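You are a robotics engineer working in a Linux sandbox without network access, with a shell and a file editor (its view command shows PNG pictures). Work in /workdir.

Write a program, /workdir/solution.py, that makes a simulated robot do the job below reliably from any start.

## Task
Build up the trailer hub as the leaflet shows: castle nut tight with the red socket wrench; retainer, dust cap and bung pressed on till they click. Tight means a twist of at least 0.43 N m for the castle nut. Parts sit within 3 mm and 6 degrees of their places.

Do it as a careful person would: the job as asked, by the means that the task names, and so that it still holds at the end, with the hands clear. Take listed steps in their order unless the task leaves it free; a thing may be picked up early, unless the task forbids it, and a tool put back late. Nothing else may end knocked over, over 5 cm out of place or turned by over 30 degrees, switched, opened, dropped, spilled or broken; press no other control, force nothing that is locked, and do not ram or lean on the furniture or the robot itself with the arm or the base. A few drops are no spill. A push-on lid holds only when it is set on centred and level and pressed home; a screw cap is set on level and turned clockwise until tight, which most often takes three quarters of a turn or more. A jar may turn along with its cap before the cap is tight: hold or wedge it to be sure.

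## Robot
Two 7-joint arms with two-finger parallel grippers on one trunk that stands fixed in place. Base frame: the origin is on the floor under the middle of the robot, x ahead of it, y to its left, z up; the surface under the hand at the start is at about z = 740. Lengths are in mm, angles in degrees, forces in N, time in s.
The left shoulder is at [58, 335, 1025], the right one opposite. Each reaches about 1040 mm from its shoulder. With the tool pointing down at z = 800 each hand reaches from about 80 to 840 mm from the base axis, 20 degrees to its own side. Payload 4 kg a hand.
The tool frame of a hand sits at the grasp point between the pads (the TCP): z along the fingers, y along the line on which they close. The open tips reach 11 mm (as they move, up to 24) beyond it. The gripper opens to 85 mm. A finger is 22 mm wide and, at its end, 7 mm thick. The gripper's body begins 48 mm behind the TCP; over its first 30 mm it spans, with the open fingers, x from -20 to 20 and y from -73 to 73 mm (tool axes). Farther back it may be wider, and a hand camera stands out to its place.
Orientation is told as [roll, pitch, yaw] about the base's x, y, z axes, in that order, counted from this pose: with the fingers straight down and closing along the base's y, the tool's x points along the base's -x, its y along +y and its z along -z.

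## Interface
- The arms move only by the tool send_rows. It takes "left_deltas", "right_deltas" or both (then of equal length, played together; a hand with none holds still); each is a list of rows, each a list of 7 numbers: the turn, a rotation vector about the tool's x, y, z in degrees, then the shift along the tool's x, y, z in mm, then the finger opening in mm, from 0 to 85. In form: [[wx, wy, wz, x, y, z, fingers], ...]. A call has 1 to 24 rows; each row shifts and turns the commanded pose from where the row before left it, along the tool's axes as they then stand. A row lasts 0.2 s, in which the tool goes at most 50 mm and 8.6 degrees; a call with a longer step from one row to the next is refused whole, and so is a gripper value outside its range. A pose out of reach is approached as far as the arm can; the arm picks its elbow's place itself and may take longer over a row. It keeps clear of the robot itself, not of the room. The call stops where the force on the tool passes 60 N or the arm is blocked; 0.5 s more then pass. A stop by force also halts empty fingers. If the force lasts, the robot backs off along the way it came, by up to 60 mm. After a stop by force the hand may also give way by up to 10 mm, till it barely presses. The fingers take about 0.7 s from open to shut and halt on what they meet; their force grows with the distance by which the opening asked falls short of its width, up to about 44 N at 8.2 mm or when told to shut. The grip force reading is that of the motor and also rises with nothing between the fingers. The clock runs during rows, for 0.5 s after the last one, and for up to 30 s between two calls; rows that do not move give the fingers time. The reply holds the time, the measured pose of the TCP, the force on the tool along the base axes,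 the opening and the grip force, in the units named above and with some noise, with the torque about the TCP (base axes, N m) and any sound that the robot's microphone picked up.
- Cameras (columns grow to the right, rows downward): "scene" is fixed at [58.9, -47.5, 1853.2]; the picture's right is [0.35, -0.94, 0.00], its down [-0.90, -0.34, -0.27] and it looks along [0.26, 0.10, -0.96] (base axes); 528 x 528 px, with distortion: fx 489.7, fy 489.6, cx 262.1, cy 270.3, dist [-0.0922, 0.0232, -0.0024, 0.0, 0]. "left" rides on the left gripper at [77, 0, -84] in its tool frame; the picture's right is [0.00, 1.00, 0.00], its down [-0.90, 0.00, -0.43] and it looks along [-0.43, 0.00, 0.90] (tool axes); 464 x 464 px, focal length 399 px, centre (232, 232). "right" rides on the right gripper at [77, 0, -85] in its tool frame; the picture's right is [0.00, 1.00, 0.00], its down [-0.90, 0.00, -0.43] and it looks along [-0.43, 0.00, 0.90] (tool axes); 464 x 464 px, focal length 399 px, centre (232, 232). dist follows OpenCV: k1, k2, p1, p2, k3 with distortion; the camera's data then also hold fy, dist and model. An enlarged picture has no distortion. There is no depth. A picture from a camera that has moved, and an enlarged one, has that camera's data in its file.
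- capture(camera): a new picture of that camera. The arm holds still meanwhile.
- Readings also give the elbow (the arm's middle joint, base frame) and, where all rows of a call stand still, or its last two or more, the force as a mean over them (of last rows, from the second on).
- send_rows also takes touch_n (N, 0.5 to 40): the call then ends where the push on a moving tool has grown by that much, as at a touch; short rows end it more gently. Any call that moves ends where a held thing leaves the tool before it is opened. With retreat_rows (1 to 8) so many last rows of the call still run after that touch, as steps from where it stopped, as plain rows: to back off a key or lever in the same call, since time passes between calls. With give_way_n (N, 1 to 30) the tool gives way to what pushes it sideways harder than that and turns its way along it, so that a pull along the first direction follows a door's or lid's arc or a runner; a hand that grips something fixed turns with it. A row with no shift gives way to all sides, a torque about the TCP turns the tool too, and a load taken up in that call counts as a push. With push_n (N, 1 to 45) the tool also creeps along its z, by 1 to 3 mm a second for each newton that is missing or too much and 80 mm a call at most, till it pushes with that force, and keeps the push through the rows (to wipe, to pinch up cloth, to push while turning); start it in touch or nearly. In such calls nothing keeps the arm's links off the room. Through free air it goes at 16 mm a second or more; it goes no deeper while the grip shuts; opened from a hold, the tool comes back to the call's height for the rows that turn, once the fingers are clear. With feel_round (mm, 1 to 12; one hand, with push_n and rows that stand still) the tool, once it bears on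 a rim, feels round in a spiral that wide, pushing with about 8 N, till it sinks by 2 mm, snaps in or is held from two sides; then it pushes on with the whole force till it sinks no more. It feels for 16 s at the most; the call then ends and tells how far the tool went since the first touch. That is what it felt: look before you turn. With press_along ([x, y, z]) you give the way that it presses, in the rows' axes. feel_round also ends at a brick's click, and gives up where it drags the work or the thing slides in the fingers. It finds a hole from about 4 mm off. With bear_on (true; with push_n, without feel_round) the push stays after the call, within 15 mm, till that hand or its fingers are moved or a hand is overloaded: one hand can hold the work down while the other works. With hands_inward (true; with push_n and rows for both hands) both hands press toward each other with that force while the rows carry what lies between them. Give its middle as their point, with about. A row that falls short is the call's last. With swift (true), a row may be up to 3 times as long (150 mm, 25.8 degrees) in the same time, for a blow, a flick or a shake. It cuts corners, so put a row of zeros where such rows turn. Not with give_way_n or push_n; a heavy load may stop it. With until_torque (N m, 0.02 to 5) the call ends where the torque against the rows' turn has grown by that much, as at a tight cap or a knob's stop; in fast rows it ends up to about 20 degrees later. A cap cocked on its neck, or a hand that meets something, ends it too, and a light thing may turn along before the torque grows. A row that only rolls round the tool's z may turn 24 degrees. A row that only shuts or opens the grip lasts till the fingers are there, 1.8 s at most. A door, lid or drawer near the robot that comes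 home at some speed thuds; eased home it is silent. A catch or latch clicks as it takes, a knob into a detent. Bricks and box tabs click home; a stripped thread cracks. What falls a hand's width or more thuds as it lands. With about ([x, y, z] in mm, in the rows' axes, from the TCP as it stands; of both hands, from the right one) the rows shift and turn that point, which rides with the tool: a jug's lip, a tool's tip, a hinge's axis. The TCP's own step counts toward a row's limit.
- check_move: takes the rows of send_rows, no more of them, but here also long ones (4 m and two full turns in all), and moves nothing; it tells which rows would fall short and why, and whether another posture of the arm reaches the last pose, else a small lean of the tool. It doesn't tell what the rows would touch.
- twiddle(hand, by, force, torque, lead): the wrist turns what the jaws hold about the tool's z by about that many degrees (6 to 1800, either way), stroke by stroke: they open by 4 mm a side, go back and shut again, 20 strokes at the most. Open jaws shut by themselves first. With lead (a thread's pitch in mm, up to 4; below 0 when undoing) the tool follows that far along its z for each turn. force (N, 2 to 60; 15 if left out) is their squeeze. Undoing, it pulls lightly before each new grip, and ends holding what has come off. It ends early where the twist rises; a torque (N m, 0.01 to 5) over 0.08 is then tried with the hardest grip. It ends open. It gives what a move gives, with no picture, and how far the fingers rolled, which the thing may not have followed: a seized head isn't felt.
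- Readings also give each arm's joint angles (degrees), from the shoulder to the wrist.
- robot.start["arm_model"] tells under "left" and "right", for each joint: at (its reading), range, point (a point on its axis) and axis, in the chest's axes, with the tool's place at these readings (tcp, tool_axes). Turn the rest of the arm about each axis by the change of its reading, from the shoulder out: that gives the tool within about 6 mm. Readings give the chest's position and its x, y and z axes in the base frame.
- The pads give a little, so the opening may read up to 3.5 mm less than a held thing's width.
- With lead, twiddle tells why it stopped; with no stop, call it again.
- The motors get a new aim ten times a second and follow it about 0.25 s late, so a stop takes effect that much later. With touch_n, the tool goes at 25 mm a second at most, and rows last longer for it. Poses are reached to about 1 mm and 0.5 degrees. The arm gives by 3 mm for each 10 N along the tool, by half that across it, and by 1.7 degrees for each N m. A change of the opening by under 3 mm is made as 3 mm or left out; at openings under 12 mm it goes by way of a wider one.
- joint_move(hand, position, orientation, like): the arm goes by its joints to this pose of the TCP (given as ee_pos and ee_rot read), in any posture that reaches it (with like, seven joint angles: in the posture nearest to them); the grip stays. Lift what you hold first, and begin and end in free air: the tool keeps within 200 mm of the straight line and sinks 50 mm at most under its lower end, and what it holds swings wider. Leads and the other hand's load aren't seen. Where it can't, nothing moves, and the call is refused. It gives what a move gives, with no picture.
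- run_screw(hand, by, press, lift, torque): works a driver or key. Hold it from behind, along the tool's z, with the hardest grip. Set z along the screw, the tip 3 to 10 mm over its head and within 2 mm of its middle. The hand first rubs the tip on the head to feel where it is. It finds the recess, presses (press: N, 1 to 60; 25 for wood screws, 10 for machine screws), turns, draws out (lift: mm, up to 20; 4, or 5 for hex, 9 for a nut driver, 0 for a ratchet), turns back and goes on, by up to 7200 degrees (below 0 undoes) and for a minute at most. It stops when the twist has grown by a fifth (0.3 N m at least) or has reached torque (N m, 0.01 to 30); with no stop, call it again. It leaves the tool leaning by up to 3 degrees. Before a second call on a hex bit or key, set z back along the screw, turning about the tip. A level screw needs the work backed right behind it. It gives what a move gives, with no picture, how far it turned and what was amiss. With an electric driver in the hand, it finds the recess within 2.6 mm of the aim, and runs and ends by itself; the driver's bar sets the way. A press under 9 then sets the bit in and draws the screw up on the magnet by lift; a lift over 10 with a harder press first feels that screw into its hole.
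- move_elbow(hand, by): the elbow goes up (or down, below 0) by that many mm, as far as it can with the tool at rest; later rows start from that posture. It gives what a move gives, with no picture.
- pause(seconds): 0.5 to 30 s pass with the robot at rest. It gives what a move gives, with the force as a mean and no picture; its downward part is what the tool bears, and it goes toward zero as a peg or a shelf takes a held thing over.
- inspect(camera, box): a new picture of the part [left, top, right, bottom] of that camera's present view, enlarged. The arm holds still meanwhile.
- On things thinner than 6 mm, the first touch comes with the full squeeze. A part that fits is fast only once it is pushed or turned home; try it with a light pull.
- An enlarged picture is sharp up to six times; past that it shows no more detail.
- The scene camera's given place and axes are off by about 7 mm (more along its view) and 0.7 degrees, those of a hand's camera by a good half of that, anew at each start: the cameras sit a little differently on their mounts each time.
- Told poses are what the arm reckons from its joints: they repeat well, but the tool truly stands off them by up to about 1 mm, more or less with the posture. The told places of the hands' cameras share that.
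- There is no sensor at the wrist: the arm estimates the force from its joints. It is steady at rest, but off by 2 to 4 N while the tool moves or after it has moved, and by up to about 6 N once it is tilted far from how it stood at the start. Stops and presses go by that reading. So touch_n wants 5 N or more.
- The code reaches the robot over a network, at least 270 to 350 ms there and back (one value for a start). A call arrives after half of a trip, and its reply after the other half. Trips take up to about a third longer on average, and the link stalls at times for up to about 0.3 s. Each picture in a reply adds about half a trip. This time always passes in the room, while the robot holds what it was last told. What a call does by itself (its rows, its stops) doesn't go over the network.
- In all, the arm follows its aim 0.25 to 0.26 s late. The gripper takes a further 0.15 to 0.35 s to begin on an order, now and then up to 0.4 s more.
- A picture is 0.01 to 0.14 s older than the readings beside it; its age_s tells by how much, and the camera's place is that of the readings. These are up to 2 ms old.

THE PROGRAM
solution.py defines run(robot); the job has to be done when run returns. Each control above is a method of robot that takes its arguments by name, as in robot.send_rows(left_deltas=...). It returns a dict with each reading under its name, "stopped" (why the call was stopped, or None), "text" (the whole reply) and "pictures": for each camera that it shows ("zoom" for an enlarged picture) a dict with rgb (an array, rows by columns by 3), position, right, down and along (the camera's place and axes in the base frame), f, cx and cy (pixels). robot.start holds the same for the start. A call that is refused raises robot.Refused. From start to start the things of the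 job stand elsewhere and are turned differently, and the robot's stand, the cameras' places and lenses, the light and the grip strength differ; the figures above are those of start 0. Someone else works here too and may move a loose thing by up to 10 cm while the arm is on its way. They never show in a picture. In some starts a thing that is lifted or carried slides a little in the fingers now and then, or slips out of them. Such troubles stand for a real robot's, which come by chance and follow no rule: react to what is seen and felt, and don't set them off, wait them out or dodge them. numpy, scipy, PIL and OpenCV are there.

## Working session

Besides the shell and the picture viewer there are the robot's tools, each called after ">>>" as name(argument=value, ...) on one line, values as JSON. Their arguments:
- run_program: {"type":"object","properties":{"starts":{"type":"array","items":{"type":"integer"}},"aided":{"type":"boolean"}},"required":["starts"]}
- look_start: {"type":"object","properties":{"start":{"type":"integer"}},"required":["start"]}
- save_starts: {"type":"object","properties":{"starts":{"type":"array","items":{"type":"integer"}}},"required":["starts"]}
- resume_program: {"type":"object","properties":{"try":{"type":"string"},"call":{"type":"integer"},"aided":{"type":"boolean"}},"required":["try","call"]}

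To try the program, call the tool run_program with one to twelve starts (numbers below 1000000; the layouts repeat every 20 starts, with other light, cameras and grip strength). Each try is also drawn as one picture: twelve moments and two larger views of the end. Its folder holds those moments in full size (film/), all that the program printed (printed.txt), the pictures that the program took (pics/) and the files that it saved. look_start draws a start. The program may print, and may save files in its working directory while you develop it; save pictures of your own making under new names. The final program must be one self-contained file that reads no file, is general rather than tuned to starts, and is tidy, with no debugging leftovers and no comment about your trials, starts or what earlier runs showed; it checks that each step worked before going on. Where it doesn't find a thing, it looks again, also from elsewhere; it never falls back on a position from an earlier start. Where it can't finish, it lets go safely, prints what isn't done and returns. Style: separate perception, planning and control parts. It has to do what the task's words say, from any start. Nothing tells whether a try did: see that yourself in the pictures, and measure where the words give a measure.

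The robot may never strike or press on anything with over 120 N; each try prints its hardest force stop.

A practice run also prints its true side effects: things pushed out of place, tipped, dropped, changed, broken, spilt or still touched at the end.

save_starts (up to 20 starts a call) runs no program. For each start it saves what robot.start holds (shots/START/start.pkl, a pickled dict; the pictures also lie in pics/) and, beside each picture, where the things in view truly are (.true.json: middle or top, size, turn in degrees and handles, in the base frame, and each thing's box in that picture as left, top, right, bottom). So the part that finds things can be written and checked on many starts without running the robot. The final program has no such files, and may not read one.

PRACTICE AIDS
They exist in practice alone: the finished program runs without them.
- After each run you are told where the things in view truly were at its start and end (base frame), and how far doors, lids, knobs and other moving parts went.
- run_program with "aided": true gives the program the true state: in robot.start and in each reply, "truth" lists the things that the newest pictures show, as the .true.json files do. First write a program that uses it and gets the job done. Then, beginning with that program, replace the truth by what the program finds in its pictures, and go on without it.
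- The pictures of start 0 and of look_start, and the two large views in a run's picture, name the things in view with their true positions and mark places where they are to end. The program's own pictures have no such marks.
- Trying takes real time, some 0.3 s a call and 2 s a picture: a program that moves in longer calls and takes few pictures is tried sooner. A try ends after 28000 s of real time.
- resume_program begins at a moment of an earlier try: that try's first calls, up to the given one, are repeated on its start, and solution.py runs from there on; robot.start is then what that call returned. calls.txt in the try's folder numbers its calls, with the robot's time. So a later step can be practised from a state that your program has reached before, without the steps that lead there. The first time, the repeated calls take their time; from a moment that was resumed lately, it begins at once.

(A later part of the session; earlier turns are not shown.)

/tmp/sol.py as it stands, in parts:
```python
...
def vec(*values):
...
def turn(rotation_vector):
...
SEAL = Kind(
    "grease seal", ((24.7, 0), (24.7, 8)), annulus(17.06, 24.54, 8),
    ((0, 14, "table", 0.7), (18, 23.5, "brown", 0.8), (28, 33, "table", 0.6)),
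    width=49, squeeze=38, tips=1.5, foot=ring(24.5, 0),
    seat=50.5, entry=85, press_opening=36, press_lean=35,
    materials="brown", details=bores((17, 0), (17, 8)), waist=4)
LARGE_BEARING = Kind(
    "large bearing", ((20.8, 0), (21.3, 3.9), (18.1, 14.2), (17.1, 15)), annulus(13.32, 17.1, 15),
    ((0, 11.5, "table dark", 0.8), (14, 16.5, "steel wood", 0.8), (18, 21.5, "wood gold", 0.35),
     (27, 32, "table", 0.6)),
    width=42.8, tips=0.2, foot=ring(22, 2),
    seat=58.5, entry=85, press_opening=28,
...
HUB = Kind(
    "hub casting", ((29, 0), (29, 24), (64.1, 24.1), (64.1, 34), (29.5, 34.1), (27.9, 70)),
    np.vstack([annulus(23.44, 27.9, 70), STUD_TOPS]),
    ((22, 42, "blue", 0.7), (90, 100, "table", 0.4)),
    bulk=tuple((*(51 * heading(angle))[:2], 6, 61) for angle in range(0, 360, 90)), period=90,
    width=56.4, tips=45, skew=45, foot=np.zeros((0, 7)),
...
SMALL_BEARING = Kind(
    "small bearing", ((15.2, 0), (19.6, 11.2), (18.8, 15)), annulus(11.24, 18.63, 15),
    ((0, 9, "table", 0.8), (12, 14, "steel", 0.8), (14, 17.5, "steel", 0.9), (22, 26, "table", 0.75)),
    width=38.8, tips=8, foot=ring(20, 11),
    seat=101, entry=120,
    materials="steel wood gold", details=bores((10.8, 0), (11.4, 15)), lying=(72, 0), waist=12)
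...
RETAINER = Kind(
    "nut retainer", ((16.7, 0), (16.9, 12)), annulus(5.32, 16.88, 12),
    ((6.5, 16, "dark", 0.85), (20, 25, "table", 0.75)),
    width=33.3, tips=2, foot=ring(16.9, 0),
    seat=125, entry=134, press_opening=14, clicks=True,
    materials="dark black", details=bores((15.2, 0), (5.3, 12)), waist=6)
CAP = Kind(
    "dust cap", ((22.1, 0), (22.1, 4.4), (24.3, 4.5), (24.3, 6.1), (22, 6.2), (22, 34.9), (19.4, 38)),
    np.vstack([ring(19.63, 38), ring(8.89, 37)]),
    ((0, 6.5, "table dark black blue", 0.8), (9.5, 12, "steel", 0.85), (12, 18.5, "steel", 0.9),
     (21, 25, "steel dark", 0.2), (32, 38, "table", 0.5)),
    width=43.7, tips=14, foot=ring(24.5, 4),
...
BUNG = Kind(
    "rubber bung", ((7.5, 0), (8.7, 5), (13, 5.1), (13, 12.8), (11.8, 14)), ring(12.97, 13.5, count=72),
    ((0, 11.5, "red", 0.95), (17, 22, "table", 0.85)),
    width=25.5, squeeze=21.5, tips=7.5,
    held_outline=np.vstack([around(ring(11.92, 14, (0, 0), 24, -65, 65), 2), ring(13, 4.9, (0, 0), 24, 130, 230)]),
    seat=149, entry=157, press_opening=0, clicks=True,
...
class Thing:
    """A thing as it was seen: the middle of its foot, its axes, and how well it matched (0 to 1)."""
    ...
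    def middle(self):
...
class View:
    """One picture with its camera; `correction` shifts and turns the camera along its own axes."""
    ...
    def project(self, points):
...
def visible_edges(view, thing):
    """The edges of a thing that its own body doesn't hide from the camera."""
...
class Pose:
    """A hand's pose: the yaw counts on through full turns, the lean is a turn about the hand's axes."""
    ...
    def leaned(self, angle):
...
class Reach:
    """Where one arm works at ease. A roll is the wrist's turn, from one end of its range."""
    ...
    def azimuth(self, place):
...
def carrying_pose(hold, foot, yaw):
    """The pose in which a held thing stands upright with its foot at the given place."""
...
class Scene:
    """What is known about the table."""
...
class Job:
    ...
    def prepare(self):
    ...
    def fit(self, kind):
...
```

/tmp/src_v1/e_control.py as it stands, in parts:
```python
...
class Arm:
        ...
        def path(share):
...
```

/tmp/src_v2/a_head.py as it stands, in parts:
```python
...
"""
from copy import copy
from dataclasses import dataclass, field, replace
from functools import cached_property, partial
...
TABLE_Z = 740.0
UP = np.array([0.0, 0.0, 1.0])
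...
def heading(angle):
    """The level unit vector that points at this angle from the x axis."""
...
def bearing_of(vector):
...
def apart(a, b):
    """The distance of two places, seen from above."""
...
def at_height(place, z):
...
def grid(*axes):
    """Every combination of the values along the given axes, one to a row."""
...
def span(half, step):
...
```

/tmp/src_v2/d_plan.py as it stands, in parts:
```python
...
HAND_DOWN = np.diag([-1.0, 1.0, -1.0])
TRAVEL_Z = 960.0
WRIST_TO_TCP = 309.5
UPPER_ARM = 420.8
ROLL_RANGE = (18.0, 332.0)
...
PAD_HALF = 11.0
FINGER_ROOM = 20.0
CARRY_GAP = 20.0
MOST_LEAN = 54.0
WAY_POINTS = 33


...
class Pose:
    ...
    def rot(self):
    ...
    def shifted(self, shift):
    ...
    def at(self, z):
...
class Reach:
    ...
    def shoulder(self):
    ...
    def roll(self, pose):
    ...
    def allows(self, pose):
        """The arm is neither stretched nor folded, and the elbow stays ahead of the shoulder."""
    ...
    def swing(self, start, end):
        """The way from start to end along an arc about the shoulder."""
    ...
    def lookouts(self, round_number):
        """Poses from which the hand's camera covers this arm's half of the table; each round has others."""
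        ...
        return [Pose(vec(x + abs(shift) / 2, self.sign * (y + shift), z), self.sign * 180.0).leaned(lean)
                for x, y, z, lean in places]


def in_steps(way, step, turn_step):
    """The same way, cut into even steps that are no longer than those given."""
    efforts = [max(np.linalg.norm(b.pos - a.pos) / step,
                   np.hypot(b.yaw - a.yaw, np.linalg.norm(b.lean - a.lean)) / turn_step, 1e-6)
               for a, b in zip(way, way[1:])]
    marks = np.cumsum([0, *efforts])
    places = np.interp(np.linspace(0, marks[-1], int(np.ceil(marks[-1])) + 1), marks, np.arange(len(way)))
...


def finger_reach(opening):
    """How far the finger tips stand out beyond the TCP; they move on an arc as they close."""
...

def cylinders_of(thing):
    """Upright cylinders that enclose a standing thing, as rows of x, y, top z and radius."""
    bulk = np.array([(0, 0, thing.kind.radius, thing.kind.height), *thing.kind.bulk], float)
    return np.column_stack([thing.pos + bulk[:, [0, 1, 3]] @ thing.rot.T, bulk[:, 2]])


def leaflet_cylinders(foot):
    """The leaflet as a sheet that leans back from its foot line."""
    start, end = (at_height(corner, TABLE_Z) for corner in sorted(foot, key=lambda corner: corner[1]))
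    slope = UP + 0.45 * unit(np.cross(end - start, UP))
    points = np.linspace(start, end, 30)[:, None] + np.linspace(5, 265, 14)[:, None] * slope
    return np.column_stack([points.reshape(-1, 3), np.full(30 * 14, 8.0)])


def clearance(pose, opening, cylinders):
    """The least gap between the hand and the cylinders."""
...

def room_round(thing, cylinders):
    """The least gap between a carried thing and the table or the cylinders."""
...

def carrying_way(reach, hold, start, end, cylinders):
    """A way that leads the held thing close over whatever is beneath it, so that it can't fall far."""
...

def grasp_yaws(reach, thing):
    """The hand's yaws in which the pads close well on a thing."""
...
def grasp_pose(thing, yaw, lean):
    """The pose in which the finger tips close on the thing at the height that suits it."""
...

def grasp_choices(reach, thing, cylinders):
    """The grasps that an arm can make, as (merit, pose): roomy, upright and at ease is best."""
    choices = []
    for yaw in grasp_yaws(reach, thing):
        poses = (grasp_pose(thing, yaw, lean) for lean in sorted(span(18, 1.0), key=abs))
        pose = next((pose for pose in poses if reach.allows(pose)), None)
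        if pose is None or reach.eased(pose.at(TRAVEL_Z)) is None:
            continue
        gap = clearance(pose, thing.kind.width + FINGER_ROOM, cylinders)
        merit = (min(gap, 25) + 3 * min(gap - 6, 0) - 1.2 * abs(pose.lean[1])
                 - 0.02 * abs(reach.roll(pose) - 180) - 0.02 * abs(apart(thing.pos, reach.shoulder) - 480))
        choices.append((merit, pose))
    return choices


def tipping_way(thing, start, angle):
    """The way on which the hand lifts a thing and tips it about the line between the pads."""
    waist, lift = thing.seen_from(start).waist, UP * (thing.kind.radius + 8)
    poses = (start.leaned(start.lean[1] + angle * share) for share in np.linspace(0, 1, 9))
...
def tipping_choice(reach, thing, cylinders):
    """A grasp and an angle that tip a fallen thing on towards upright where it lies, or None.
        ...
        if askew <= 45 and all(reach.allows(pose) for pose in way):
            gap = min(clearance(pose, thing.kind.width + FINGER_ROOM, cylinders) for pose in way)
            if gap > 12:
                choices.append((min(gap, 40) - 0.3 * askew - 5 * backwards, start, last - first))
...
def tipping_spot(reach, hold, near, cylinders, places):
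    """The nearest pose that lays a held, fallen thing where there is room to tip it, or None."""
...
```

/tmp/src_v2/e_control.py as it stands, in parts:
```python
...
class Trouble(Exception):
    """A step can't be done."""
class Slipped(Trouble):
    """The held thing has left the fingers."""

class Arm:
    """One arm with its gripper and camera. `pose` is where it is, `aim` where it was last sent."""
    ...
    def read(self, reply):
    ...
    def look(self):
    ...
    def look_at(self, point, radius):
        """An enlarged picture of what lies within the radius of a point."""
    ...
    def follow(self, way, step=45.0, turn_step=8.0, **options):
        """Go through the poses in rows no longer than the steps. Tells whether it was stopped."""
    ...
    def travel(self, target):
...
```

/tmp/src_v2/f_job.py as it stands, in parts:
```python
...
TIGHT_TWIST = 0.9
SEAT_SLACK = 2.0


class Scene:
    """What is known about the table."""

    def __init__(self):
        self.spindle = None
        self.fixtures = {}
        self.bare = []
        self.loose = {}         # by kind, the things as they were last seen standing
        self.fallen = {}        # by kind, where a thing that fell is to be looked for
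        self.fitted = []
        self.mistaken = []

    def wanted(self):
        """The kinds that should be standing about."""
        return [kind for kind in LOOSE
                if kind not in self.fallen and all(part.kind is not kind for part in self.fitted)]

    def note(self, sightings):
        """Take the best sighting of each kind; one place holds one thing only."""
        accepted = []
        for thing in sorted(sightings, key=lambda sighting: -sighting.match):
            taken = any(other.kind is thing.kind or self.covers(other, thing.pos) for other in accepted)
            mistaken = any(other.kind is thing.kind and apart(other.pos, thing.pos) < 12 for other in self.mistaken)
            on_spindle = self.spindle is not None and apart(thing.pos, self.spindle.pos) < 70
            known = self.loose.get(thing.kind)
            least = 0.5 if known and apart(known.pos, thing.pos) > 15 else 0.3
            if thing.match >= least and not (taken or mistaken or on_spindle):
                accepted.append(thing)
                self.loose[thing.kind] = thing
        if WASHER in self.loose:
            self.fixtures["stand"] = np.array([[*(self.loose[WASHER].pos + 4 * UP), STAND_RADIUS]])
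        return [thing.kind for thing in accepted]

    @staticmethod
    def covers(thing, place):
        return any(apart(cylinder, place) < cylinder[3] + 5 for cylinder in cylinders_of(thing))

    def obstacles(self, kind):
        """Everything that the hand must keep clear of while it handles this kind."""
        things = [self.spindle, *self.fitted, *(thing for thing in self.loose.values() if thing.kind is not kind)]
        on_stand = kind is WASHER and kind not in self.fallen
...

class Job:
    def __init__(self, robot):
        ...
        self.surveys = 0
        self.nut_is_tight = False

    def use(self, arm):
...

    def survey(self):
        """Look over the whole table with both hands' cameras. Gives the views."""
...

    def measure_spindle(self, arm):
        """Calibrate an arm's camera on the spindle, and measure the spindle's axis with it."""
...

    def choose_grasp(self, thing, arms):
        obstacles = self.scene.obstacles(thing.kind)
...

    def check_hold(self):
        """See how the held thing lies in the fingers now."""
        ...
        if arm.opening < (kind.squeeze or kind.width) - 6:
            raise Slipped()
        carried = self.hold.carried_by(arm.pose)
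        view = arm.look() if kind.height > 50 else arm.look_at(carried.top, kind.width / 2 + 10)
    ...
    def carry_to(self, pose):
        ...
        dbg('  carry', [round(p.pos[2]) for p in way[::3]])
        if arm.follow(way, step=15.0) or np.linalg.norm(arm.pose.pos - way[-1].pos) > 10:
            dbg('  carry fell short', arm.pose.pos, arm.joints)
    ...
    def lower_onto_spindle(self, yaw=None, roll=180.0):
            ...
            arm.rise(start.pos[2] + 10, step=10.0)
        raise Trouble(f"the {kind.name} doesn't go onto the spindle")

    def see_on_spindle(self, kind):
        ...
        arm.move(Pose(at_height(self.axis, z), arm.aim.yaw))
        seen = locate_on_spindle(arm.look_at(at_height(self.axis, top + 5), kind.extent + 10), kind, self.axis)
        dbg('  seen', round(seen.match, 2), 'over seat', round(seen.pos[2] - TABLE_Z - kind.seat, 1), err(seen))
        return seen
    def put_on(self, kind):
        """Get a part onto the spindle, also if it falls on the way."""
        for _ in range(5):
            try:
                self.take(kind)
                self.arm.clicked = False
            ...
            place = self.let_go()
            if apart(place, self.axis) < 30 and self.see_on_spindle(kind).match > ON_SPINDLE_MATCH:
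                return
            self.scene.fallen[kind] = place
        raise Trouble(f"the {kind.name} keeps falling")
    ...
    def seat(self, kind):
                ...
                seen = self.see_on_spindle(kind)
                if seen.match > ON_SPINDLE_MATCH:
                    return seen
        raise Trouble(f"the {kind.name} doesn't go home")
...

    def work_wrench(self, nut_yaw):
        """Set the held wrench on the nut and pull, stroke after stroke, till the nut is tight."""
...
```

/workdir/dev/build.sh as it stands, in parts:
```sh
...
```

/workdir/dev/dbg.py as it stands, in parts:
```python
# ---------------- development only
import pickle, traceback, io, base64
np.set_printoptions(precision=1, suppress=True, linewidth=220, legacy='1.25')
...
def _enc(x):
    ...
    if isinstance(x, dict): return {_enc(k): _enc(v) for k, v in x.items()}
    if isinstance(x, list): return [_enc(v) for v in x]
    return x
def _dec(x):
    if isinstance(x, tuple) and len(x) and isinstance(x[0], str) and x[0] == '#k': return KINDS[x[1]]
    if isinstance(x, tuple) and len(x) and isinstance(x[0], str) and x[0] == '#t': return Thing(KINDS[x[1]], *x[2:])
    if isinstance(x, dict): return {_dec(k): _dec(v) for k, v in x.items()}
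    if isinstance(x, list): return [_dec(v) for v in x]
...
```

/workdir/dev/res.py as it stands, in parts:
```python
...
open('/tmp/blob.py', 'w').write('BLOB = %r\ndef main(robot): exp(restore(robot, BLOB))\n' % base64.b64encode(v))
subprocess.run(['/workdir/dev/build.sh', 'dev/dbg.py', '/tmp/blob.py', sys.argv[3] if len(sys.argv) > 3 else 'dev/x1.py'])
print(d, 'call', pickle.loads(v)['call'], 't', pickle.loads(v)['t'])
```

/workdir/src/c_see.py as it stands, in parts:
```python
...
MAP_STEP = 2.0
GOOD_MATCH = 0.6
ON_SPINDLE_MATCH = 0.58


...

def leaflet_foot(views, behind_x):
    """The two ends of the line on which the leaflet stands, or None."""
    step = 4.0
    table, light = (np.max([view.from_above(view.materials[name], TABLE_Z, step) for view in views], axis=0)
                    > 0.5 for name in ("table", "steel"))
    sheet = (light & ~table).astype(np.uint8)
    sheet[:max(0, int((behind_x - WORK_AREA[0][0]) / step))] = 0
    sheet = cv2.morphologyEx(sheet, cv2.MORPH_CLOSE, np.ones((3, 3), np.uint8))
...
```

```bash
cd /workdir; python3 - <<'E'
p='src/c_see.py'; s=open(p).read()
def rep(a,b):
    global s
    assert s.count(a)==1,(a,s.count(a)); s=s.replace(a,b)
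def between(a,b,new):
    global s
    s=s[:s.index(a)]+new+s[s.index(b):]
rep('ON_SPINDLE_MATCH = 0.58\n','')
between("def leaflet_foot(","    sheet[:max(",'''def leaflet_foot(views, behind_x):
    """The two ends of the line on which the leaflet stands, or None."""
    step = 4.0
    table, light = (np.max([view.from_above(view.materials[name], TABLE_Z, step) for view in views], axis=0)
                    > 0.5 for name in ("table", "steel"))
    sheet = (light & ~table).astype(np.uint8)
''')
open(p,'w').write(s)

p='src/d_plan.py'; s=open(p).read()
rep("FINGER_ROOM = 20.0\n","LEAST_ROOM = 8.0\nMOST_ROOM = 20.0\n")
rep("TRAVEL_Z = 960.0\n","TRAVEL_Z = 960.0\nSEARCH_Z = 1000.0\n")
rep('''                for x, y, z, lean in places]
''','''                for x, y, z, lean in places]

    def watching(self, pose):
        """The pose, drawn back so that the camera has what lies under it in the middle of its view."""
        return self.eased(pose.shifted(25 * pose.rot[:, 0])) or self.eased(pose)
''')
between("def in_steps(","    marks = ",'''def in_steps(way, step, turn_step):
    """The same way, cut into steps no longer than those given; each leg may have a step of its own."""
    shifts, turns = np.array([(np.linalg.norm(b.pos - a.pos), np.hypot(b.yaw - a.yaw, np.linalg.norm(b.lean - a.lean)))
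                              for a, b in zip(way, way[1:])]).T
    efforts = np.maximum(shifts / step, turns / turn_step) + 1e-9
''')
between("def cylinders_of(","def leaflet_cylinders(",'''def cylinders_of(thing):
    """Upright cylinders that enclose a standing thing, as rows of x, y, top z and radius."""
    own = thing.kind.cylinders
    return np.column_stack([thing.pos + own[:, [0, 1, 3]] @ thing.rot.T, own[:, 2]])


def in_the_way(thing, cylinders):
    """The cylinders that are neither beneath a thing nor inside it."""
    inside = np.linalg.norm(cylinders[:, :2] - thing.pos[:2], axis=1) + cylinders[:, 3] < thing.kind.width / 2
    return cylinders[(cylinders[:, 2] > thing.lowest + 3) & ~inside]


''')
between("def clearance(","def room_round(",'''def clearance(pose, width, cylinders):
    """The least gap between the cylinders and a hand that is about to close on this width."""
    inner, half = width / 2, (width + LEAST_ROOM) / 2
    tips = finger_reach(width)
    boxes = np.array([(-11, 11, inner, half + 9, tips + 2), (-12, 12, inner, half + 14, tips - 8),    # fingers
                      (-17, 17, 0, half + 30, -18), (-21, 21, 0, max(65, half + 35), -45),            # palm
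                      (-56, 100, 0, 25, -80), (-42, 42, 0, 42, -92), (30, 82, 0, 52, -126),           # wrist
                      (12, 25, 0, 8, -5)])                                              # the camera's sight
    back, front, near, far, bottom = boxes.T[:, :, None]
    heights = (cylinders[:, 2:3] - TABLE_Z) * (0, 0, 1, 0)
    discs = np.vstack([cylinders - share * heights for share in (0, 0.25, 0.5, 0.75)])
    x, y, z = ((discs[:, :3] - pose.pos) @ pose.rot).T
    beside = np.hypot(x - np.clip(x, back, front), np.abs(y) - np.clip(np.abs(y), near, far))
    beyond = z - bottom - discs[:, 3] * np.hypot(*pose.rot[:2, 2])
    return float(np.maximum(beside - discs[:, 3], beyond).min(initial=np.inf))


def grasp_opening(pose, width, cylinders):
    """How wide the fingers may be open on their way to a thing."""
    return width + float(np.clip(2 * clearance(pose, width, cylinders), LEAST_ROOM, MOST_ROOM))


''')
between("def carrying_way(","def grasp_yaws(",'''def detour(reach, start, end, radius, cylinders):
    """Of the gentle curves from start to end, one that is short and leads a load over few things."""
    way = reach.swing(start, end)
    angles = np.linspace(0, np.pi, WAY_POINTS)
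    bulges = grid(span(200, 25), span(75, 25)) @ np.sin([angles, 2 * angles])
    curves = [pose.pos for pose in way] + bulges[..., None] * heading(bearing_of(end.pos - start.pos) + 90)
    flat = curves[..., :2]
    gaps = (np.linalg.norm(flat[..., None, :] - cylinders[:, :2], axis=-1) - cylinders[:, 3]).min(-1) - radius
    outside = (flat[..., 0] < NEAR_EDGE_X) | (np.abs(np.linalg.norm(flat - reach.shoulder[:2], axis=-1) - 500) > 190)
    tolls = 1 + 6 * np.clip(1.5 - gaps / CARRY_GAP, 0, 1) + 10 * outside
    costs = (np.linalg.norm(np.diff(flat, axis=1), axis=-1) * (tolls[:, 1:] + tolls[:, :-1])).sum(1)
    return [replace(pose, pos=pos) for pose, pos in zip(way, curves[costs.argmin()])]


def carrying_way(reach, hold, start, end, cylinders):
    """A way that leads the held thing close over whatever is beneath it, so that it can't fall far."""
    def eased(pose):
        return reach.eased(pose) or pose

    def lowest_free(pose):
        for z in np.arange(TABLE_Z + CARRY_GAP, TRAVEL_Z + 20, 5.0):
            if (room_round(hold.carried_by(pose.at(z)), cylinders) >= CARRY_GAP
                    and clearance(eased(pose.at(z)), hold.kind.width, cylinders) >= CARRY_GAP / 3):
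                break
        return z

    way = detour(reach, start, end, hold.kind.extent, cylinders)
    run = np.cumsum([0] + [apart(a.pos, b.pos) + 0.2 * abs(a.yaw - b.yaw) for a, b in zip(way, way[1:])])
    floors = np.array([lowest_free(pose) for pose in way])
    heights = (floors - 4 * np.maximum(np.abs(run - run[:, None]) - 12, 0)).max(axis=1)
    return [eased(pose.at(z)) for pose, z in zip(way, heights)] + [eased(end)]


''')
rep("WAY_POINTS = 33\n","NEAR_EDGE_X = 300.0\nWAY_POINTS = 41\n")
between("def grasp_choices(","def tipping_way(",'''def grasp_choices(reach, thing, cylinders):
    """The grasps that an arm can make, as (merit, pose): roomy, upright, centred and at ease is best."""
    choices = []
    for yaw in grasp_yaws(reach, thing):
        poses = (grasp_pose(thing, yaw, lean) for lean in sorted(span(18, 1.0), key=abs))
        centred = next((pose for pose in poses if reach.allows(pose)), None)
        if centred is None or reach.eased(centred.at(TRAVEL_Z)) is None:
            continue
        for aside in (0, -3, 3, -6, 6):
            pose = centred.shifted(aside * heading(yaw))
            gap = clearance(pose, thing.kind.width, cylinders)
            merit = (min(gap, 30) + 4 * min(gap - 8, 0) - 1.2 * abs(pose.lean[1]) - 2 * abs(aside)
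                     - 0.02 * abs(reach.roll(pose) - 180) - 0.02 * abs(apart(thing.pos, reach.shoulder) - 480))
            choices.append((merit, pose))
    return choices


''')
rep('''            gap = min(clearance(pose, thing.kind.width + FINGER_ROOM, cylinders) for pose in way)
            if gap > 12:''','''            gap = min(clearance(pose, thing.kind.width, cylinders) for pose in way)
            if gap > 16:''')
open(p,'w').write(s)

p='src/f_job.py'; s=open(p).read()
between("class Scene:","class Job:",'''class Scene:
    """What is known about the table."""

    def __init__(self):
        self.top = None
        self.spindle = None
        self.leaflet = np.zeros((0, 4))
        self.stand = np.zeros((0, 4))
        self.loose = {}         # by kind, the things as they were last seen standing
        self.fallen = {}        # by kind, where a thing that fell is to be looked for
        self.fitted = []
        self.misses = []        # the sightings at which a grasp has failed

    def wanted(self):
        """The kinds that should be standing about."""
        return [kind for kind in LOOSE
                if kind not in self.fallen and all(part.kind is not kind for part in self.fitted)]

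    def doubts(self, thing):
        return sum(miss.kind is thing.kind and apart(miss.pos, thing.pos) < 12 for miss in self.misses) >= 2

    def note(self, sightings):
        """Take the best sighting of each kind; one place holds one thing only. Gives the kinds taken."""
        accepted = []
        for thing in sorted(sightings, key=lambda sighting: -sighting.match):
            taken = any(other.kind is thing.kind or self.covers(other, thing.pos) for other in accepted)
            on_spindle = self.spindle is not None and apart(thing.pos, self.spindle.pos) < 70
            known = self.loose.get(thing.kind)
            least = 0.5 if known and apart(known.pos, thing.pos) > 15 else 0.3
            if thing.match >= least and not (taken or on_spindle or self.doubts(thing)):
                accepted.append(thing)
                self.loose[thing.kind] = thing
        if WASHER in self.loose:
            self.stand = np.array([(*self.loose[WASHER].pos[:2], TABLE_Z + z, radius) for radius, z in WASHER_STAND])
        return [thing.kind for thing in accepted]

    @staticmethod
    def covers(thing, place):
        return any(apart(cylinder, place) < cylinder[3] + 5 for cylinder in cylinders_of(thing))

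    def obstacles(self, kind):
        """Cylinders round everything but the thing of this kind."""
        things = [self.spindle, *self.fitted, *(thing for thing in self.loose.values() if thing.kind is not kind)]
        return np.vstack([*map(cylinders_of, things), self.stand, self.leaflet])

    def lookalikes(self, kind):
        """Cylinders round what has the colours of a part; the spindle's plate and the hub's body haven't."""
        cylinders = self.obstacles(kind)
        return np.vstack([cylinders[cylinders[:, 3] < 25], self.stand[:0 if kind is WASHER else 1]])

    def floors(self, view, place, kind):
        """The levels on which a thing may lie that a view shows at a place."""
        levels = [TABLE_Z]
        for *middle, z, radius in sorted(self.obstacles(kind), key=lambda cylinder: cylinder[2]):
            beneath = apart(view.level_with(place, z + kind.height / 2), middle) < radius + 5
            if beneath and radius > 11 and z > levels[-1] + 4:
                levels.append(z)
        return levels

    @property
    def stack_top(self):
        return max(thing.top[2] for thing in (self.spindle, *self.fitted))


''')
between("    def survey(","    def measure_spindle(",'''    def lookouts(self):
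        """Poses, each with its arm, from which the hands' cameras cover the whole table."""
        self.surveys += 1
        return [(arm, pose) for arm in sorted(self.arms, key=lambda arm: arm is not self.arm)
                for pose in arm.reach.lookouts(self.surveys - 1)]

    def look_from(self, arm, pose):
        self.use(arm)
        arm.asked_opening = 85.0
        arm.travel(pose)
        return arm.look()

    def survey(self):
        """Look over the whole table, and note what stands on it."""
        scene = self.scene
        views = [self.look_from(arm, pose) for arm, pose in self.lookouts()]
        if scene.spindle is None:
            plates = [thing for view in views for thing in spot(view, [SPINDLE]) if thing.match > GOOD_MATCH]
            scene.spindle = max(plates, key=lambda thing: thing.match, default=None)
            scene.top = table_top(views)
        if scene.spindle is not None and not len(scene.leaflet):
            foot = leaflet_foot(views, scene.spindle.pos[0])
            if foot is not None:
                scene.leaflet = leaflet_cylinders(foot)
        scene.note([thing for view in views for thing in spot(view, scene.wanted())])
        dbg('survey', [(k.name[:6], round(t.match, 2)) for k, t in scene.loose.items()])

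''')
between("    def choose_grasp(","    def check_hold(",'''    def choose_grasp(self, thing):
        """Give the work to the arm that suits a thing best. Gives its grasp."""
        obstacles = in_the_way(thing, self.scene.obstacles(thing.kind))
        choices = [(merit + 3 * (arm is self.arm), arm, pose) for arm in self.arms
                   for merit, pose in grasp_choices(arm.reach, thing, obstacles)]
        if not choices:
            raise Trouble(f"the {thing.kind.name} is out of reach")
        _, arm, pose = max(choices, key=lambda choice: choice[0])
        dbg('  grasp', arm.side, thing.pos, 'roll', round(arm.reach.roll(pose)), 'lean', pose.lean[1], 'aside', round(apart(pose.pos, grasp_pose(thing, pose.yaw, pose.lean[1]).pos)), 'gap', round(clearance(pose, thing.kind.width, obstacles)))
        self.use(arm)
        return pose

    def find_standing(self, kind):
        """Find a thing that stands as it was laid out, and end with a hand over it. Gives it, or None."""
        scene, last_survey = self.scene, self.surveys + 2
        for _ in range(8):
            while kind not in scene.loose and self.surveys < last_survey:
                self.survey()
            if kind not in scene.loose:
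                break
            thing = scene.loose[kind]
            pose = self.choose_grasp(thing).at(TRAVEL_Z)
            view = self.look_from(self.arm, self.arm.reach.watching(pose))
            if kind not in scene.note(spot(view, scene.wanted())):
                dbg('  not there', kind.name)
                del scene.loose[kind]
            elif apart(scene.loose[kind].pos, thing.pos) < 20:
                return scene.loose[kind]
        return None

    def poses_round(self, place):
        """Poses, each with its arm, from which a hand's camera sees a place from three sides."""
        arm = min(self.arms, key=lambda arm: abs(apart(place, arm.reach.shoulder) - 480) - 150 * (arm is self.arm))
        poses = (arm.reach.watching(arm.reach.pose(at_height(place, SEARCH_Z), roll)) for roll in (180, 70, 290))
        return [(arm, pose) for pose in poses if pose is not None]

    def hunt(self, kind, stations):
        """Look for a fallen thing from one station after the other. Gives its best sighting, or None."""
        scene, sightings = self.scene, []
        for arm, pose in stations:
            wide = self.look_from(arm, pose)
            for place in spot_strays(wide, kind, scene.top, scene.lookalikes(kind)):
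                view = arm.look_at(place, kind.extent + 20)
                thing = locate_fallen(view, kind, place, scene.floors(view, place, kind))
                dbg('  fallen?', place, round(thing.match, 2), round(thing.tilt), round(thing.lowest), err(thing))
                if thing.match > FAIR_MATCH and not scene.doubts(thing):
                    if thing.match > SURE_MATCH:
                        return thing
                    sightings.append(thing)
        return max(sightings, key=lambda thing: thing.match, default=None)

    def find_fallen(self, kind):
        """Find a thing that fell, wherever and however it lies. Gives it, or None."""
        scene = self.scene
        if apart(scene.fallen[kind], self.axis) < NEAR_SPINDLE:
            thing = self.see_on_spindle(kind)
            if thing.match > GOOD_MATCH and not scene.doubts(thing):
                return thing
        for _ in range(3):
            thing = self.hunt(kind, self.poses_round(scene.fallen[kind]))
            if thing is not None:
                scene.fallen[kind] = thing.middle
                return thing
            thing = self.hunt(kind, self.lookouts())
            if thing is None:
                scene.misses.clear()
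            else:
                scene.fallen[kind] = thing.middle
        return None

    def find(self, kind):
        scene = self.scene
        if kind not in scene.fallen:
            last_seen = scene.loose.get(kind, scene.spindle).pos
            thing = self.find_standing(kind)
            if thing is not None:
                return thing
            scene.misses.clear()
            scene.loose.pop(kind, None)
            scene.fallen[kind] = last_seen
        thing = self.find_fallen(kind)
        if thing is None:
            raise Trouble(f"the {kind.name} isn't to be seen")
        return thing

    # ---- taking things and putting them down

    def try_grasp(self, thing, pose):
        """Close the fingers on a thing, from about this pose. Tells whether it is held."""
        arm, kind = self.arm, thing.kind
        aside = pose.pos - grasp_pose(thing, pose.yaw, pose.lean[1]).pos
        depth = kind.height - kind.tips + 12 if thing.upright else kind.radius + 20
        approach = depth * (-pose.rot[:, 2] if abs(pose.lean[1]) > 20 else UP)
        opening = grasp_opening(pose, kind.width, in_the_way(thing, self.scene.obstacles(kind)))
        arm.asked_opening = opening
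        ready = pose.shifted(approach)
        above = ready.at(max(TRAVEL_Z, ready.pos[2]))
        arm.travel(arm.reach.eased(above) or above)
        if arm.feel_to(ready, touch=10.0, step=20.0):
            return False
        seen = locate(arm.look_at(thing.top if thing.upright else thing.middle, kind.extent + 8), thing, 8)
        dbg('  close', round(seen.match, 2), err(seen), 'moved', seen.pos - thing.pos)
        if seen.match < (FAIR_MATCH if thing.upright else 0.35):
            return False
        if kind.period or seen.on_its_side:
            yaw = min(grasp_yaws(arm.reach, seen), key=lambda choice: abs(choice - pose.yaw))
        else:
            yaw, seen = pose.yaw, seen.moved(rotation=(pose.yaw - seen.yaw) * seen.axis * np.sign(seen.axis[2]))
        pose = grasp_pose(seen, yaw, pose.lean[1]).shifted(aside)
        arm.settle(pose.shifted(approach), within=0.5)
        if arm.feel_to(pose) and arm.pose.pos[2] > pose.pos[2] + 2:
            return False
        arm.settle(pose, within=0.5)
        arm.set_fingers(kind.squeeze)
        dbg('  gripped', arm.pose.pos - pose.pos, arm.opening, arm.force)
        slack = 2.5 if seen.upright else 0.25 * kind.width
        if not (kind.squeeze or kind.width) - slack - 0.5 < arm.opening < kind.width + slack:
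            arm.set_fingers(opening)
            return False
        hold = seen.seen_from(arm.pose)
        self.hold, arm.carrying = hold.moved((0, -hold.waist[1], 0)), True
        self.homes.setdefault(kind, seen)
        self.scene.loose.pop(kind, None)
        return True

    def take(self, kind):
        """Get a thing into a hand, upright."""
        scene = self.scene
        for _ in range(12):
            thing = self.find(kind)
            pose = self.choose_grasp(thing)
            tipping = None if thing.upright else tipping_choice(self.arm.reach, thing, scene.obstacles(kind))
            dbg('  tip', round(thing.tilt), tipping and (round(self.arm.reach.roll(tipping[0])), tipping[0].lean[1], tipping[1])) if not thing.upright else None
            if not self.try_grasp(thing, tipping[0] if tipping else pose):
                dbg('  missed')
                scene.misses.append(thing)
            elif thing.upright:
                scene.fallen.pop(kind, None)
                self.lift()
                return
            elif tipping:
                scene.fallen[kind] = self.tip_over(tipping[1])
            else:
                scene.fallen[kind] = self.lay_in_the_clear()
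            self.arm.rise(step=15.0)
        raise Trouble(f"the {kind.name} can't be grasped")

    def lift(self):
        self.arm.move(self.arm.aim.shifted(CARRY_GAP * UP), step=8.0)

    def tip_over(self, angle):
        """Tip the held, fallen thing on towards upright where it lay. Gives its place."""
        arm = self.arm
        arm.follow(tipping_way(self.hold.carried_by(arm.pose), arm.aim, angle), step=8.0, turn_step=4.0)
        return self.set_down()

    def lay_in_the_clear(self):
        """Lay the held, fallen thing where there is room to tip it. Gives its place."""
        arm, kind = self.arm, self.hold.kind
        pose = tipping_spot(arm.reach, self.hold, arm.pose, self.scene.obstacles(kind), bare_places(self.scene.top))
        if pose is None:
            raise Trouble(f"there is no room to set the {kind.name} upright")
        self.lift()
        self.carry_to(pose.shifted(CARRY_GAP * UP))
        return self.set_down()

''')
rep('''        if arm.follow(way, step=15.0) or''','''        steps = np.interp([self.hold.carried_by(pose).lowest - TABLE_Z for pose in way], (25, 70), (15, 35))
        if arm.follow(way, step=steps) or''')
rep('''        seen = locate_on_spindle(arm.look_at(at_height(self.axis, top + 5), kind.extent + 10), kind, self.axis)
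        dbg('  seen', round(seen.match, 2), 'over seat', round(seen.pos[2] - TABLE_Z - kind.seat, 1), err(seen))''','''        seen = locate_on_spindle(arm.look_at(at_height(self.axis, top + 5), kind.extent + 10), kind, self.axis)
        dbg('  seen', round(seen.match, 2), 'over seat', round(seen.pos[2] - TABLE_Z - kind.seat, 1), 'tilt', round(seen.tilt), err(seen))''')
rep('''        for _ in range(5):
            try:
                self.take(kind)''','''        for _ in range(7):
            try:
                self.take(kind)''')
rep('''            if apart(place, self.axis) < 30 and self.see_on_spindle(kind).match > ON_SPINDLE_MATCH:
                return
''','''            if apart(place, self.axis) < NEAR_SPINDLE:
                seen = self.see_on_spindle(kind)
                if seen.match > GOOD_MATCH and seen.pos[2] - TABLE_Z < kind.entry + 2:
                    return
''')
rep("                if seen.match > ON_SPINDLE_MATCH:\n","                if seen.match > FAIR_MATCH:\n")
rep("SEAT_SLACK = 2.0\n","SEAT_SLACK = 2.0\nNEAR_SPINDLE = 40.0\n")
rep("        self.nut_is_tight = False\n","        self.nut_yaw = None\n        self.nut_is_tight = False\n")
s=s[:s.index("    def work_wrench(")]+'''    def work_wrench(self):
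        """Set the held wrench on the nut and pull, stroke after stroke, till the nut is tight."""
        arm = self.arm
        for _ in range(4):
            if self.nut_is_tight:
                return
            self.lower_onto_spindle(self.nut_yaw, arm.reach.wound_up)
            arm.move(arm.aim.shifted(0.7 * UP))
            self.nut_is_tight = self.pull_wrench()
            self.nut_yaw = self.hold.carried_by(arm.pose).yaw - 2.0
            arm.rise(arm.pose.pos[2] + 40, step=8.0)
            self.check_hold()

    def wrench_is_home(self):
        home = self.homes[WRENCH]
        return locate(self.arm.look_at(home.top, WRENCH.extent + 15), home, 12).match > FAIR_MATCH

    def tighten_nut(self):
        """Tighten the nut with the wrench, and stand the wrench where it was."""
        for _ in range(7):
            if WRENCH not in self.scene.fallen and not self.nut_is_tight:
                self.nut_yaw = self.see_on_spindle(NUT).yaw
            try:
                self.take(WRENCH)
                with suppress(WontFit):
                    self.work_wrench()
                self.put_back()
            except Slipped:
                dbg('  SLIPPED', self.arm.pose.pos, self.arm.opening)
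                self.scene.fallen[WRENCH] = self.let_go()
                continue
            if not self.wrench_is_home():
                self.scene.fallen[WRENCH] = self.scene.loose.pop(WRENCH).pos
            elif self.nut_is_tight:
                return
        raise Trouble("the wrench can't be put back" if self.nut_is_tight else "the castle nut doesn't get tight")

    # ---- the whole

    def steps(self):
        """The steps of the leaflet, each with its name."""
        steps = [(f"fit the {kind.name}", partial(self.fit, kind)) for kind in PARTS]
        steps.insert(PARTS.index(NUT) + 1, ("tighten the castle nut and put the wrench back", self.tighten_nut))
        return [("find the spindle", self.prepare), *steps]

    def stand_down(self, refused):
        """Put down whatever is held, and take both hands out of the way."""
        if self.hold is not None:
            for put_down in (self.put_back, self.set_down):
                with suppress(Trouble, refused):
                    put_down()
                    break
        if self.hold is not None:
            self.let_go()
        for arm in sorted(self.arms, key=lambda arm: arm is not self.arm):
            with suppress(Trouble, refused):
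                arm.park()


def run(robot):
    job = Job(robot)
    steps = job.steps()
    try:
        while steps:
            dbg('==', steps[0][0])
            steps[0][1]()
            del steps[0]
        print("The hub is built up.")
    except (Trouble, robot.Refused) as trouble:
        dbg(traceback.format_exc())
        print(f"Stopped: {trouble}. Not done: {'; '.join(name for name, _ in steps)}.")
    job.stand_down(robot.Refused)
'''
rep('''raise Trouble(f"the {kind.name} doesn't go onto the spindle")''','''raise WontFit(f"the {kind.name} doesn't go onto the spindle")''')
open(p,'w').write(s)

p='src/e_control.py'; s=open(p).read()
rep('''class Arm:''','''class WontFit(Trouble):
    """The held thing doesn't go onto the spindle."""


class Arm:''')
rep("            raise Slipped()\n",'''            raise Slipped("a thing has left the fingers")\n''')
open(p,'w').write(s)
p='src/a_head.py'; s=open(p).read()
rep("from copy import copy\n","from contextlib import suppress\nfrom copy import copy\n")
open(p,'w').write(s)
p='src/c_see.py'; s=open(p).read()
rep("GOOD_MATCH = 0.6\n","FAIR_MATCH = 0.5\nGOOD_MATCH = 0.6\nSURE_MATCH = 0.72\n")
open(p,'w').write(s)
p='dev/dbg.py'; s=open(p).read()
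rep("    if isinstance(x, list): return [_enc(v) for v in x]\n","    if isinstance(x, list): return [_enc(v) for v in x]\n    if isinstance(x, np.ndarray) and x.dtype == bool: return ('#b', x.shape, zlib.compress(np.packbits(x).tobytes()))\n")
rep("    if isinstance(x, dict): return {_dec","    if isinstance(x, tuple) and len(x) and isinstance(x[0], str) and x[0] == '#b': return np.unpackbits(np.frombuffer(zlib.decompress(x[2]), np.uint8))[:x[1][0] * x[1][1]].reshape(x[1]).astype(bool)\n    if isinstance(x, dict): return {_dec")
rep("import pickle, traceback, io, base64","import pickle, traceback, io, base64, zlib")
open(p,'w').write(s)
E
dev/build.sh dev/dbg.py; python3 -m pyflakes solution.py 2>&1 | head; grep -n "FINGER_ROOM\|STAND_RADIUS\|fixtures\|\.bare\b\|mistaken\|hover_over" src/*
```

```text
python3.13: No module named pyflakes
```

```bash
cd /workdir; cat > dev/x3.py <<'E'
RNG = None; DROP = [False]
_way = carrying_way
def drop_on_way(job, pose):
    arm = job.arm; kind = job.hold.kind
    way = _way(arm.reach, job.hold, arm.aim, pose, job.scene.obstacles(kind))
    high = [i for i, p in enumerate(way) if job.hold.carried_by(p).lowest > 830 and apart(p.pos, job.axis) > 12]
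    i = int(RNG.choice(high))
    arm.follow(way[:i + 1], step=30.0)
    p = arm.aim.shifted(10 * UP); lean = RNG.uniform(-30, 45) * (0.3 if kind in (HUB, WRENCH) else 1)
    arm.move(arm.reach.eased(p.leaned(lean)) or p)
    dbg('DROP', kind.name, 'r', round(apart(arm.pose.pos, job.axis)), 'h', round(job.hold.carried_by(arm.pose).lowest - 740), 'lean', round(arm.pose.lean[1]))
    place = job.let_go(); job.scene.fallen[kind] = place
    arm.move(arm.reach.eased(Pose(arm.aim.pos + 20 * UP, arm.aim.yaw)) or arm.aim)
def cycle(job, kind):
    job.take(kind); arm = job.arm
    drop_on_way(job, carrying_pose(job.hold, at_height(job.axis, job.scene.stack_top + 20), arm.aim.yaw - arm.reach.azimuth(arm.aim.pos) + arm.reach.azimuth(job.axis)))
def late(job, kinds):
    for kind in kinds:
        dbg('==', kind.name); checkpoint(job, 'cycle_' + kind.name.replace(' ', '_'))
        try:
            cycle(job, kind); checkpoint(job, 'dropped_' + kind.name.replace(' ', '_')); t0 = CLOCK[0]
            job.take(kind); job.arm.look(); job.check_hold()
            dbg('RECOVERED', kind.name, round(CLOCK[0] - t0), tru(kind))
            job.put_back()
        except Trouble as e:
            dbg('FAILED', kind.name, repr(e), tru(kind)); print('FAILED', kind.name, repr(e))
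            if job.hold: job.let_go()
            job.arm.rise(); job.scene.fallen[kind] = job.scene.spindle.pos
def main(robot):
    global RNG
    RNG = np.random.default_rng(int(abs(robot.start['left_ee_pos'][0]) * 10) + 1)
    job = Job(robot); job.prepare()
    for kind in (SEAL, LARGE_BEARING, HUB, SMALL_BEARING):
        dbg('==', kind.name); cycle(job, kind); t0 = CLOCK[0]; job.fit(kind); dbg('RECOVERED', kind.name, round(CLOCK[0] - t0), tru(kind))
    late(job, (WASHER, NUT, RETAINER, CAP, BUNG, WRENCH))
E
dev/build.sh dev/dbg.py dev/x3.py; cd dev; cat > /tmp/t.py <<'E'
import sys,json,time; sys.path.insert(0,'/workdir/dev')
from logs import *
import sol
from PIL import Image
sol.dbg=print
def load(p):
    j=json.load(open(p[:-4]+'.json')); j['rgb']=np.array(Image.open(p).convert('RGB')); return j
import glob
top=table_top([View(load(p)) for p in sorted(glob.glob('/workdir/runs/039_start2/pics/*t.png')) if '/000' not in p][:8])
cv2.imwrite('/tmp/top.png',top.astype(np.uint8)*255)
sc=Scene(); sc.top=top; sc.spindle=Thing(SPINDLE,vec(430,50,740),turn(UP*0))
sc.fitted=[Thing(k,vec(430,50,740+k.seat),turn(UP*45)) for k in PARTS[:4]]
for k,p in ((NUT,(402,-62)),(RETAINER,(269,-192)),(BUNG,(481,-131)),(CAP,(303,-290))): sc.loose[k]=Thing(k,vec(*p,740))
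sc.stand=np.array([(320,-90,740+z,r) for r,z in WASHER_STAND])
ims=[]
for n in ('333','335','338'):
    v=View(load('/workdir/runs/039_start2/pics/%s_left.png'%n))
    for place in spot_strays(v,WASHER,top,sc.lookalikes(WASHER)):
        t0=time.time(); fl=sc.floors(v,place,WASHER); f=locate_fallen(v,WASHER,place,fl); print(n,place,fl,round(f.match,2),f.middle,round(f.tilt),time.time()-t0)
        c=v.project(place).astype(int)*4; im=np.pad(draw(v,visible_edges(v,f),[f],464*4),((150,150),(150,150),(0,0))); ims.append(im[c[1]:c[1]+300,c[0]:c[0]+300].copy())
        if abs(f.middle[2]-839)<3:
            ob=in_the_way(f,sc.obstacles(WASHER)); print(sorted([(round(m),round(clearance(p,WASHER.width,ob),1),round(p.yaw),p.pos) for m,p in grasp_choices(Reach(1),f,ob)],key=lambda x:-x[0])[:4])
sheet(ims,4,'/tmp/h.png')
E
python3 /tmp/t.py
```

```text
    fits [(1.7, 0.49, 90, 824), (1.3, 0.49, 90, 824), (1.0, 0.45, 74, 740), (0.4, 0.37, 90, 824), (0.4, 0.35, 56, 824)]
333 [311.3  60.5 750. ] [740.0, 824.0] 0.49 [391.8  87.2 840.4] 90 2.775684356689453
[(-8, 8.4, 278, array([390.9,  93.1, 855.6])), (-15, 5.4, 278, array([391.4,  90.2, 855.6])), (-17, 5.9, 98, array([390.9,  93.1, 855.6])), (-21, 3.9, 98, array([391.4,  90.2, 855.6]))]
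    fits [(3.2, 0.77, 80, 740), (2.0, 0.53, 96, 740), (1.8, 0.61, 90, 740), (1.7, 0.49, 94, 824), (1.6, 0.53, 96, 740)]
333 [425. -48. 750.] [740.0, 824.0] 0.77 [441.1 -39.8 756.5] 80 2.6529195308685303
    fits [(4.8, 1.0, 60, 748), (4.8, 1.0, 60, 740), (4.3, 0.93, 60, 748), (3.2, 0.99, 60, 740), (1.0, 0.45, 71, 740)]
333 [315. -48. 750.] [740.0, 748.0] 1.0 [326.4 -60.2 755.2] 60 2.6672756671905518
    fits [(3.8, 0.74, 94, 824), (3.6, 0.73, 87, 824), (3.2, 0.77, 70, 824), (3.0, 0.74, 94, 824), (3.0, 0.65, 91, 860)]
335 [392.8 140.8 750. ] [740.0, 824.0, 860.0] 0.74 [444.6  59.1 840.5] 94 4.331785440444946
[(-94, -9.7, 217, array([449.4,  62.7, 855.7])), (-95, -9.7, 37, array([449.4,  62.7, 855.7])), (-96, -11.3, 217, array([447. ,  60.9, 855.7])), (-97, -12.6, 37, array([444.6,  59.1, 855.7]))]
    fits [(2.4, 0.64, 44, 740), (2.3, 0.64, 43, 739), (1.1, 0.53, 45, 860), (0.8, 0.41, 48, 860), (0.6, 0.38, 61, 860)]
335 [301.8 147.1 750. ] [740.0, 860.0] 0.64 [302.7 124.  752.8] 44 2.6980433464050293
    fits [(2.9, 0.64, 97, 860), (2.7, 0.62, 92, 740), (2.6, 0.61, 83, 860), (2.5, 0.59, 88, 740), (2.3, 0.64, 97, 860)]
335 [322.8 100.9 750. ] [740.0, 824.0, 852.2, 860.0] 0.64 [437.1  35.7 876.5] 97 6.005284070968628
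    fits [(2.1, 0.55, 97, 852), (2.0, 0.53, 82, 852), (1.5, 0.51, 27, 852), (1.5, 0.47, 27, 850), (1.4, 0.51, 48, 740)]
338 [349.6 -38.7 750. ] [740.0, 824.0, 852.2, 860.0] 0.55 [437.3  47.  868.7] 97 5.903239488601685
    fits [(2.4, 0.66, 46, 748), (2.2, 0.62, 46, 740), (2.0, 0.59, 46, 740), (1.7, 0.55, 56, 740), (1.4, 0.6, 45, 748)]
338 [296.4 -70.  750. ] [740.0, 748.0] 0.66 [300.2 -70.9 761.1] 46 2.6601998805999756
    fits [(2.5, 0.67, 48, 740), (2.0, 0.59, 48, 824), (1.9, 0.52, 87, 740), (1.8, 0.68, 48, 740), (1.5, 0.52, 87, 740)]
338 [297.  40. 750.] [740.0, 824.0] 0.67 [302.5  24.5 753.5] 48 2.7680459022521973
```

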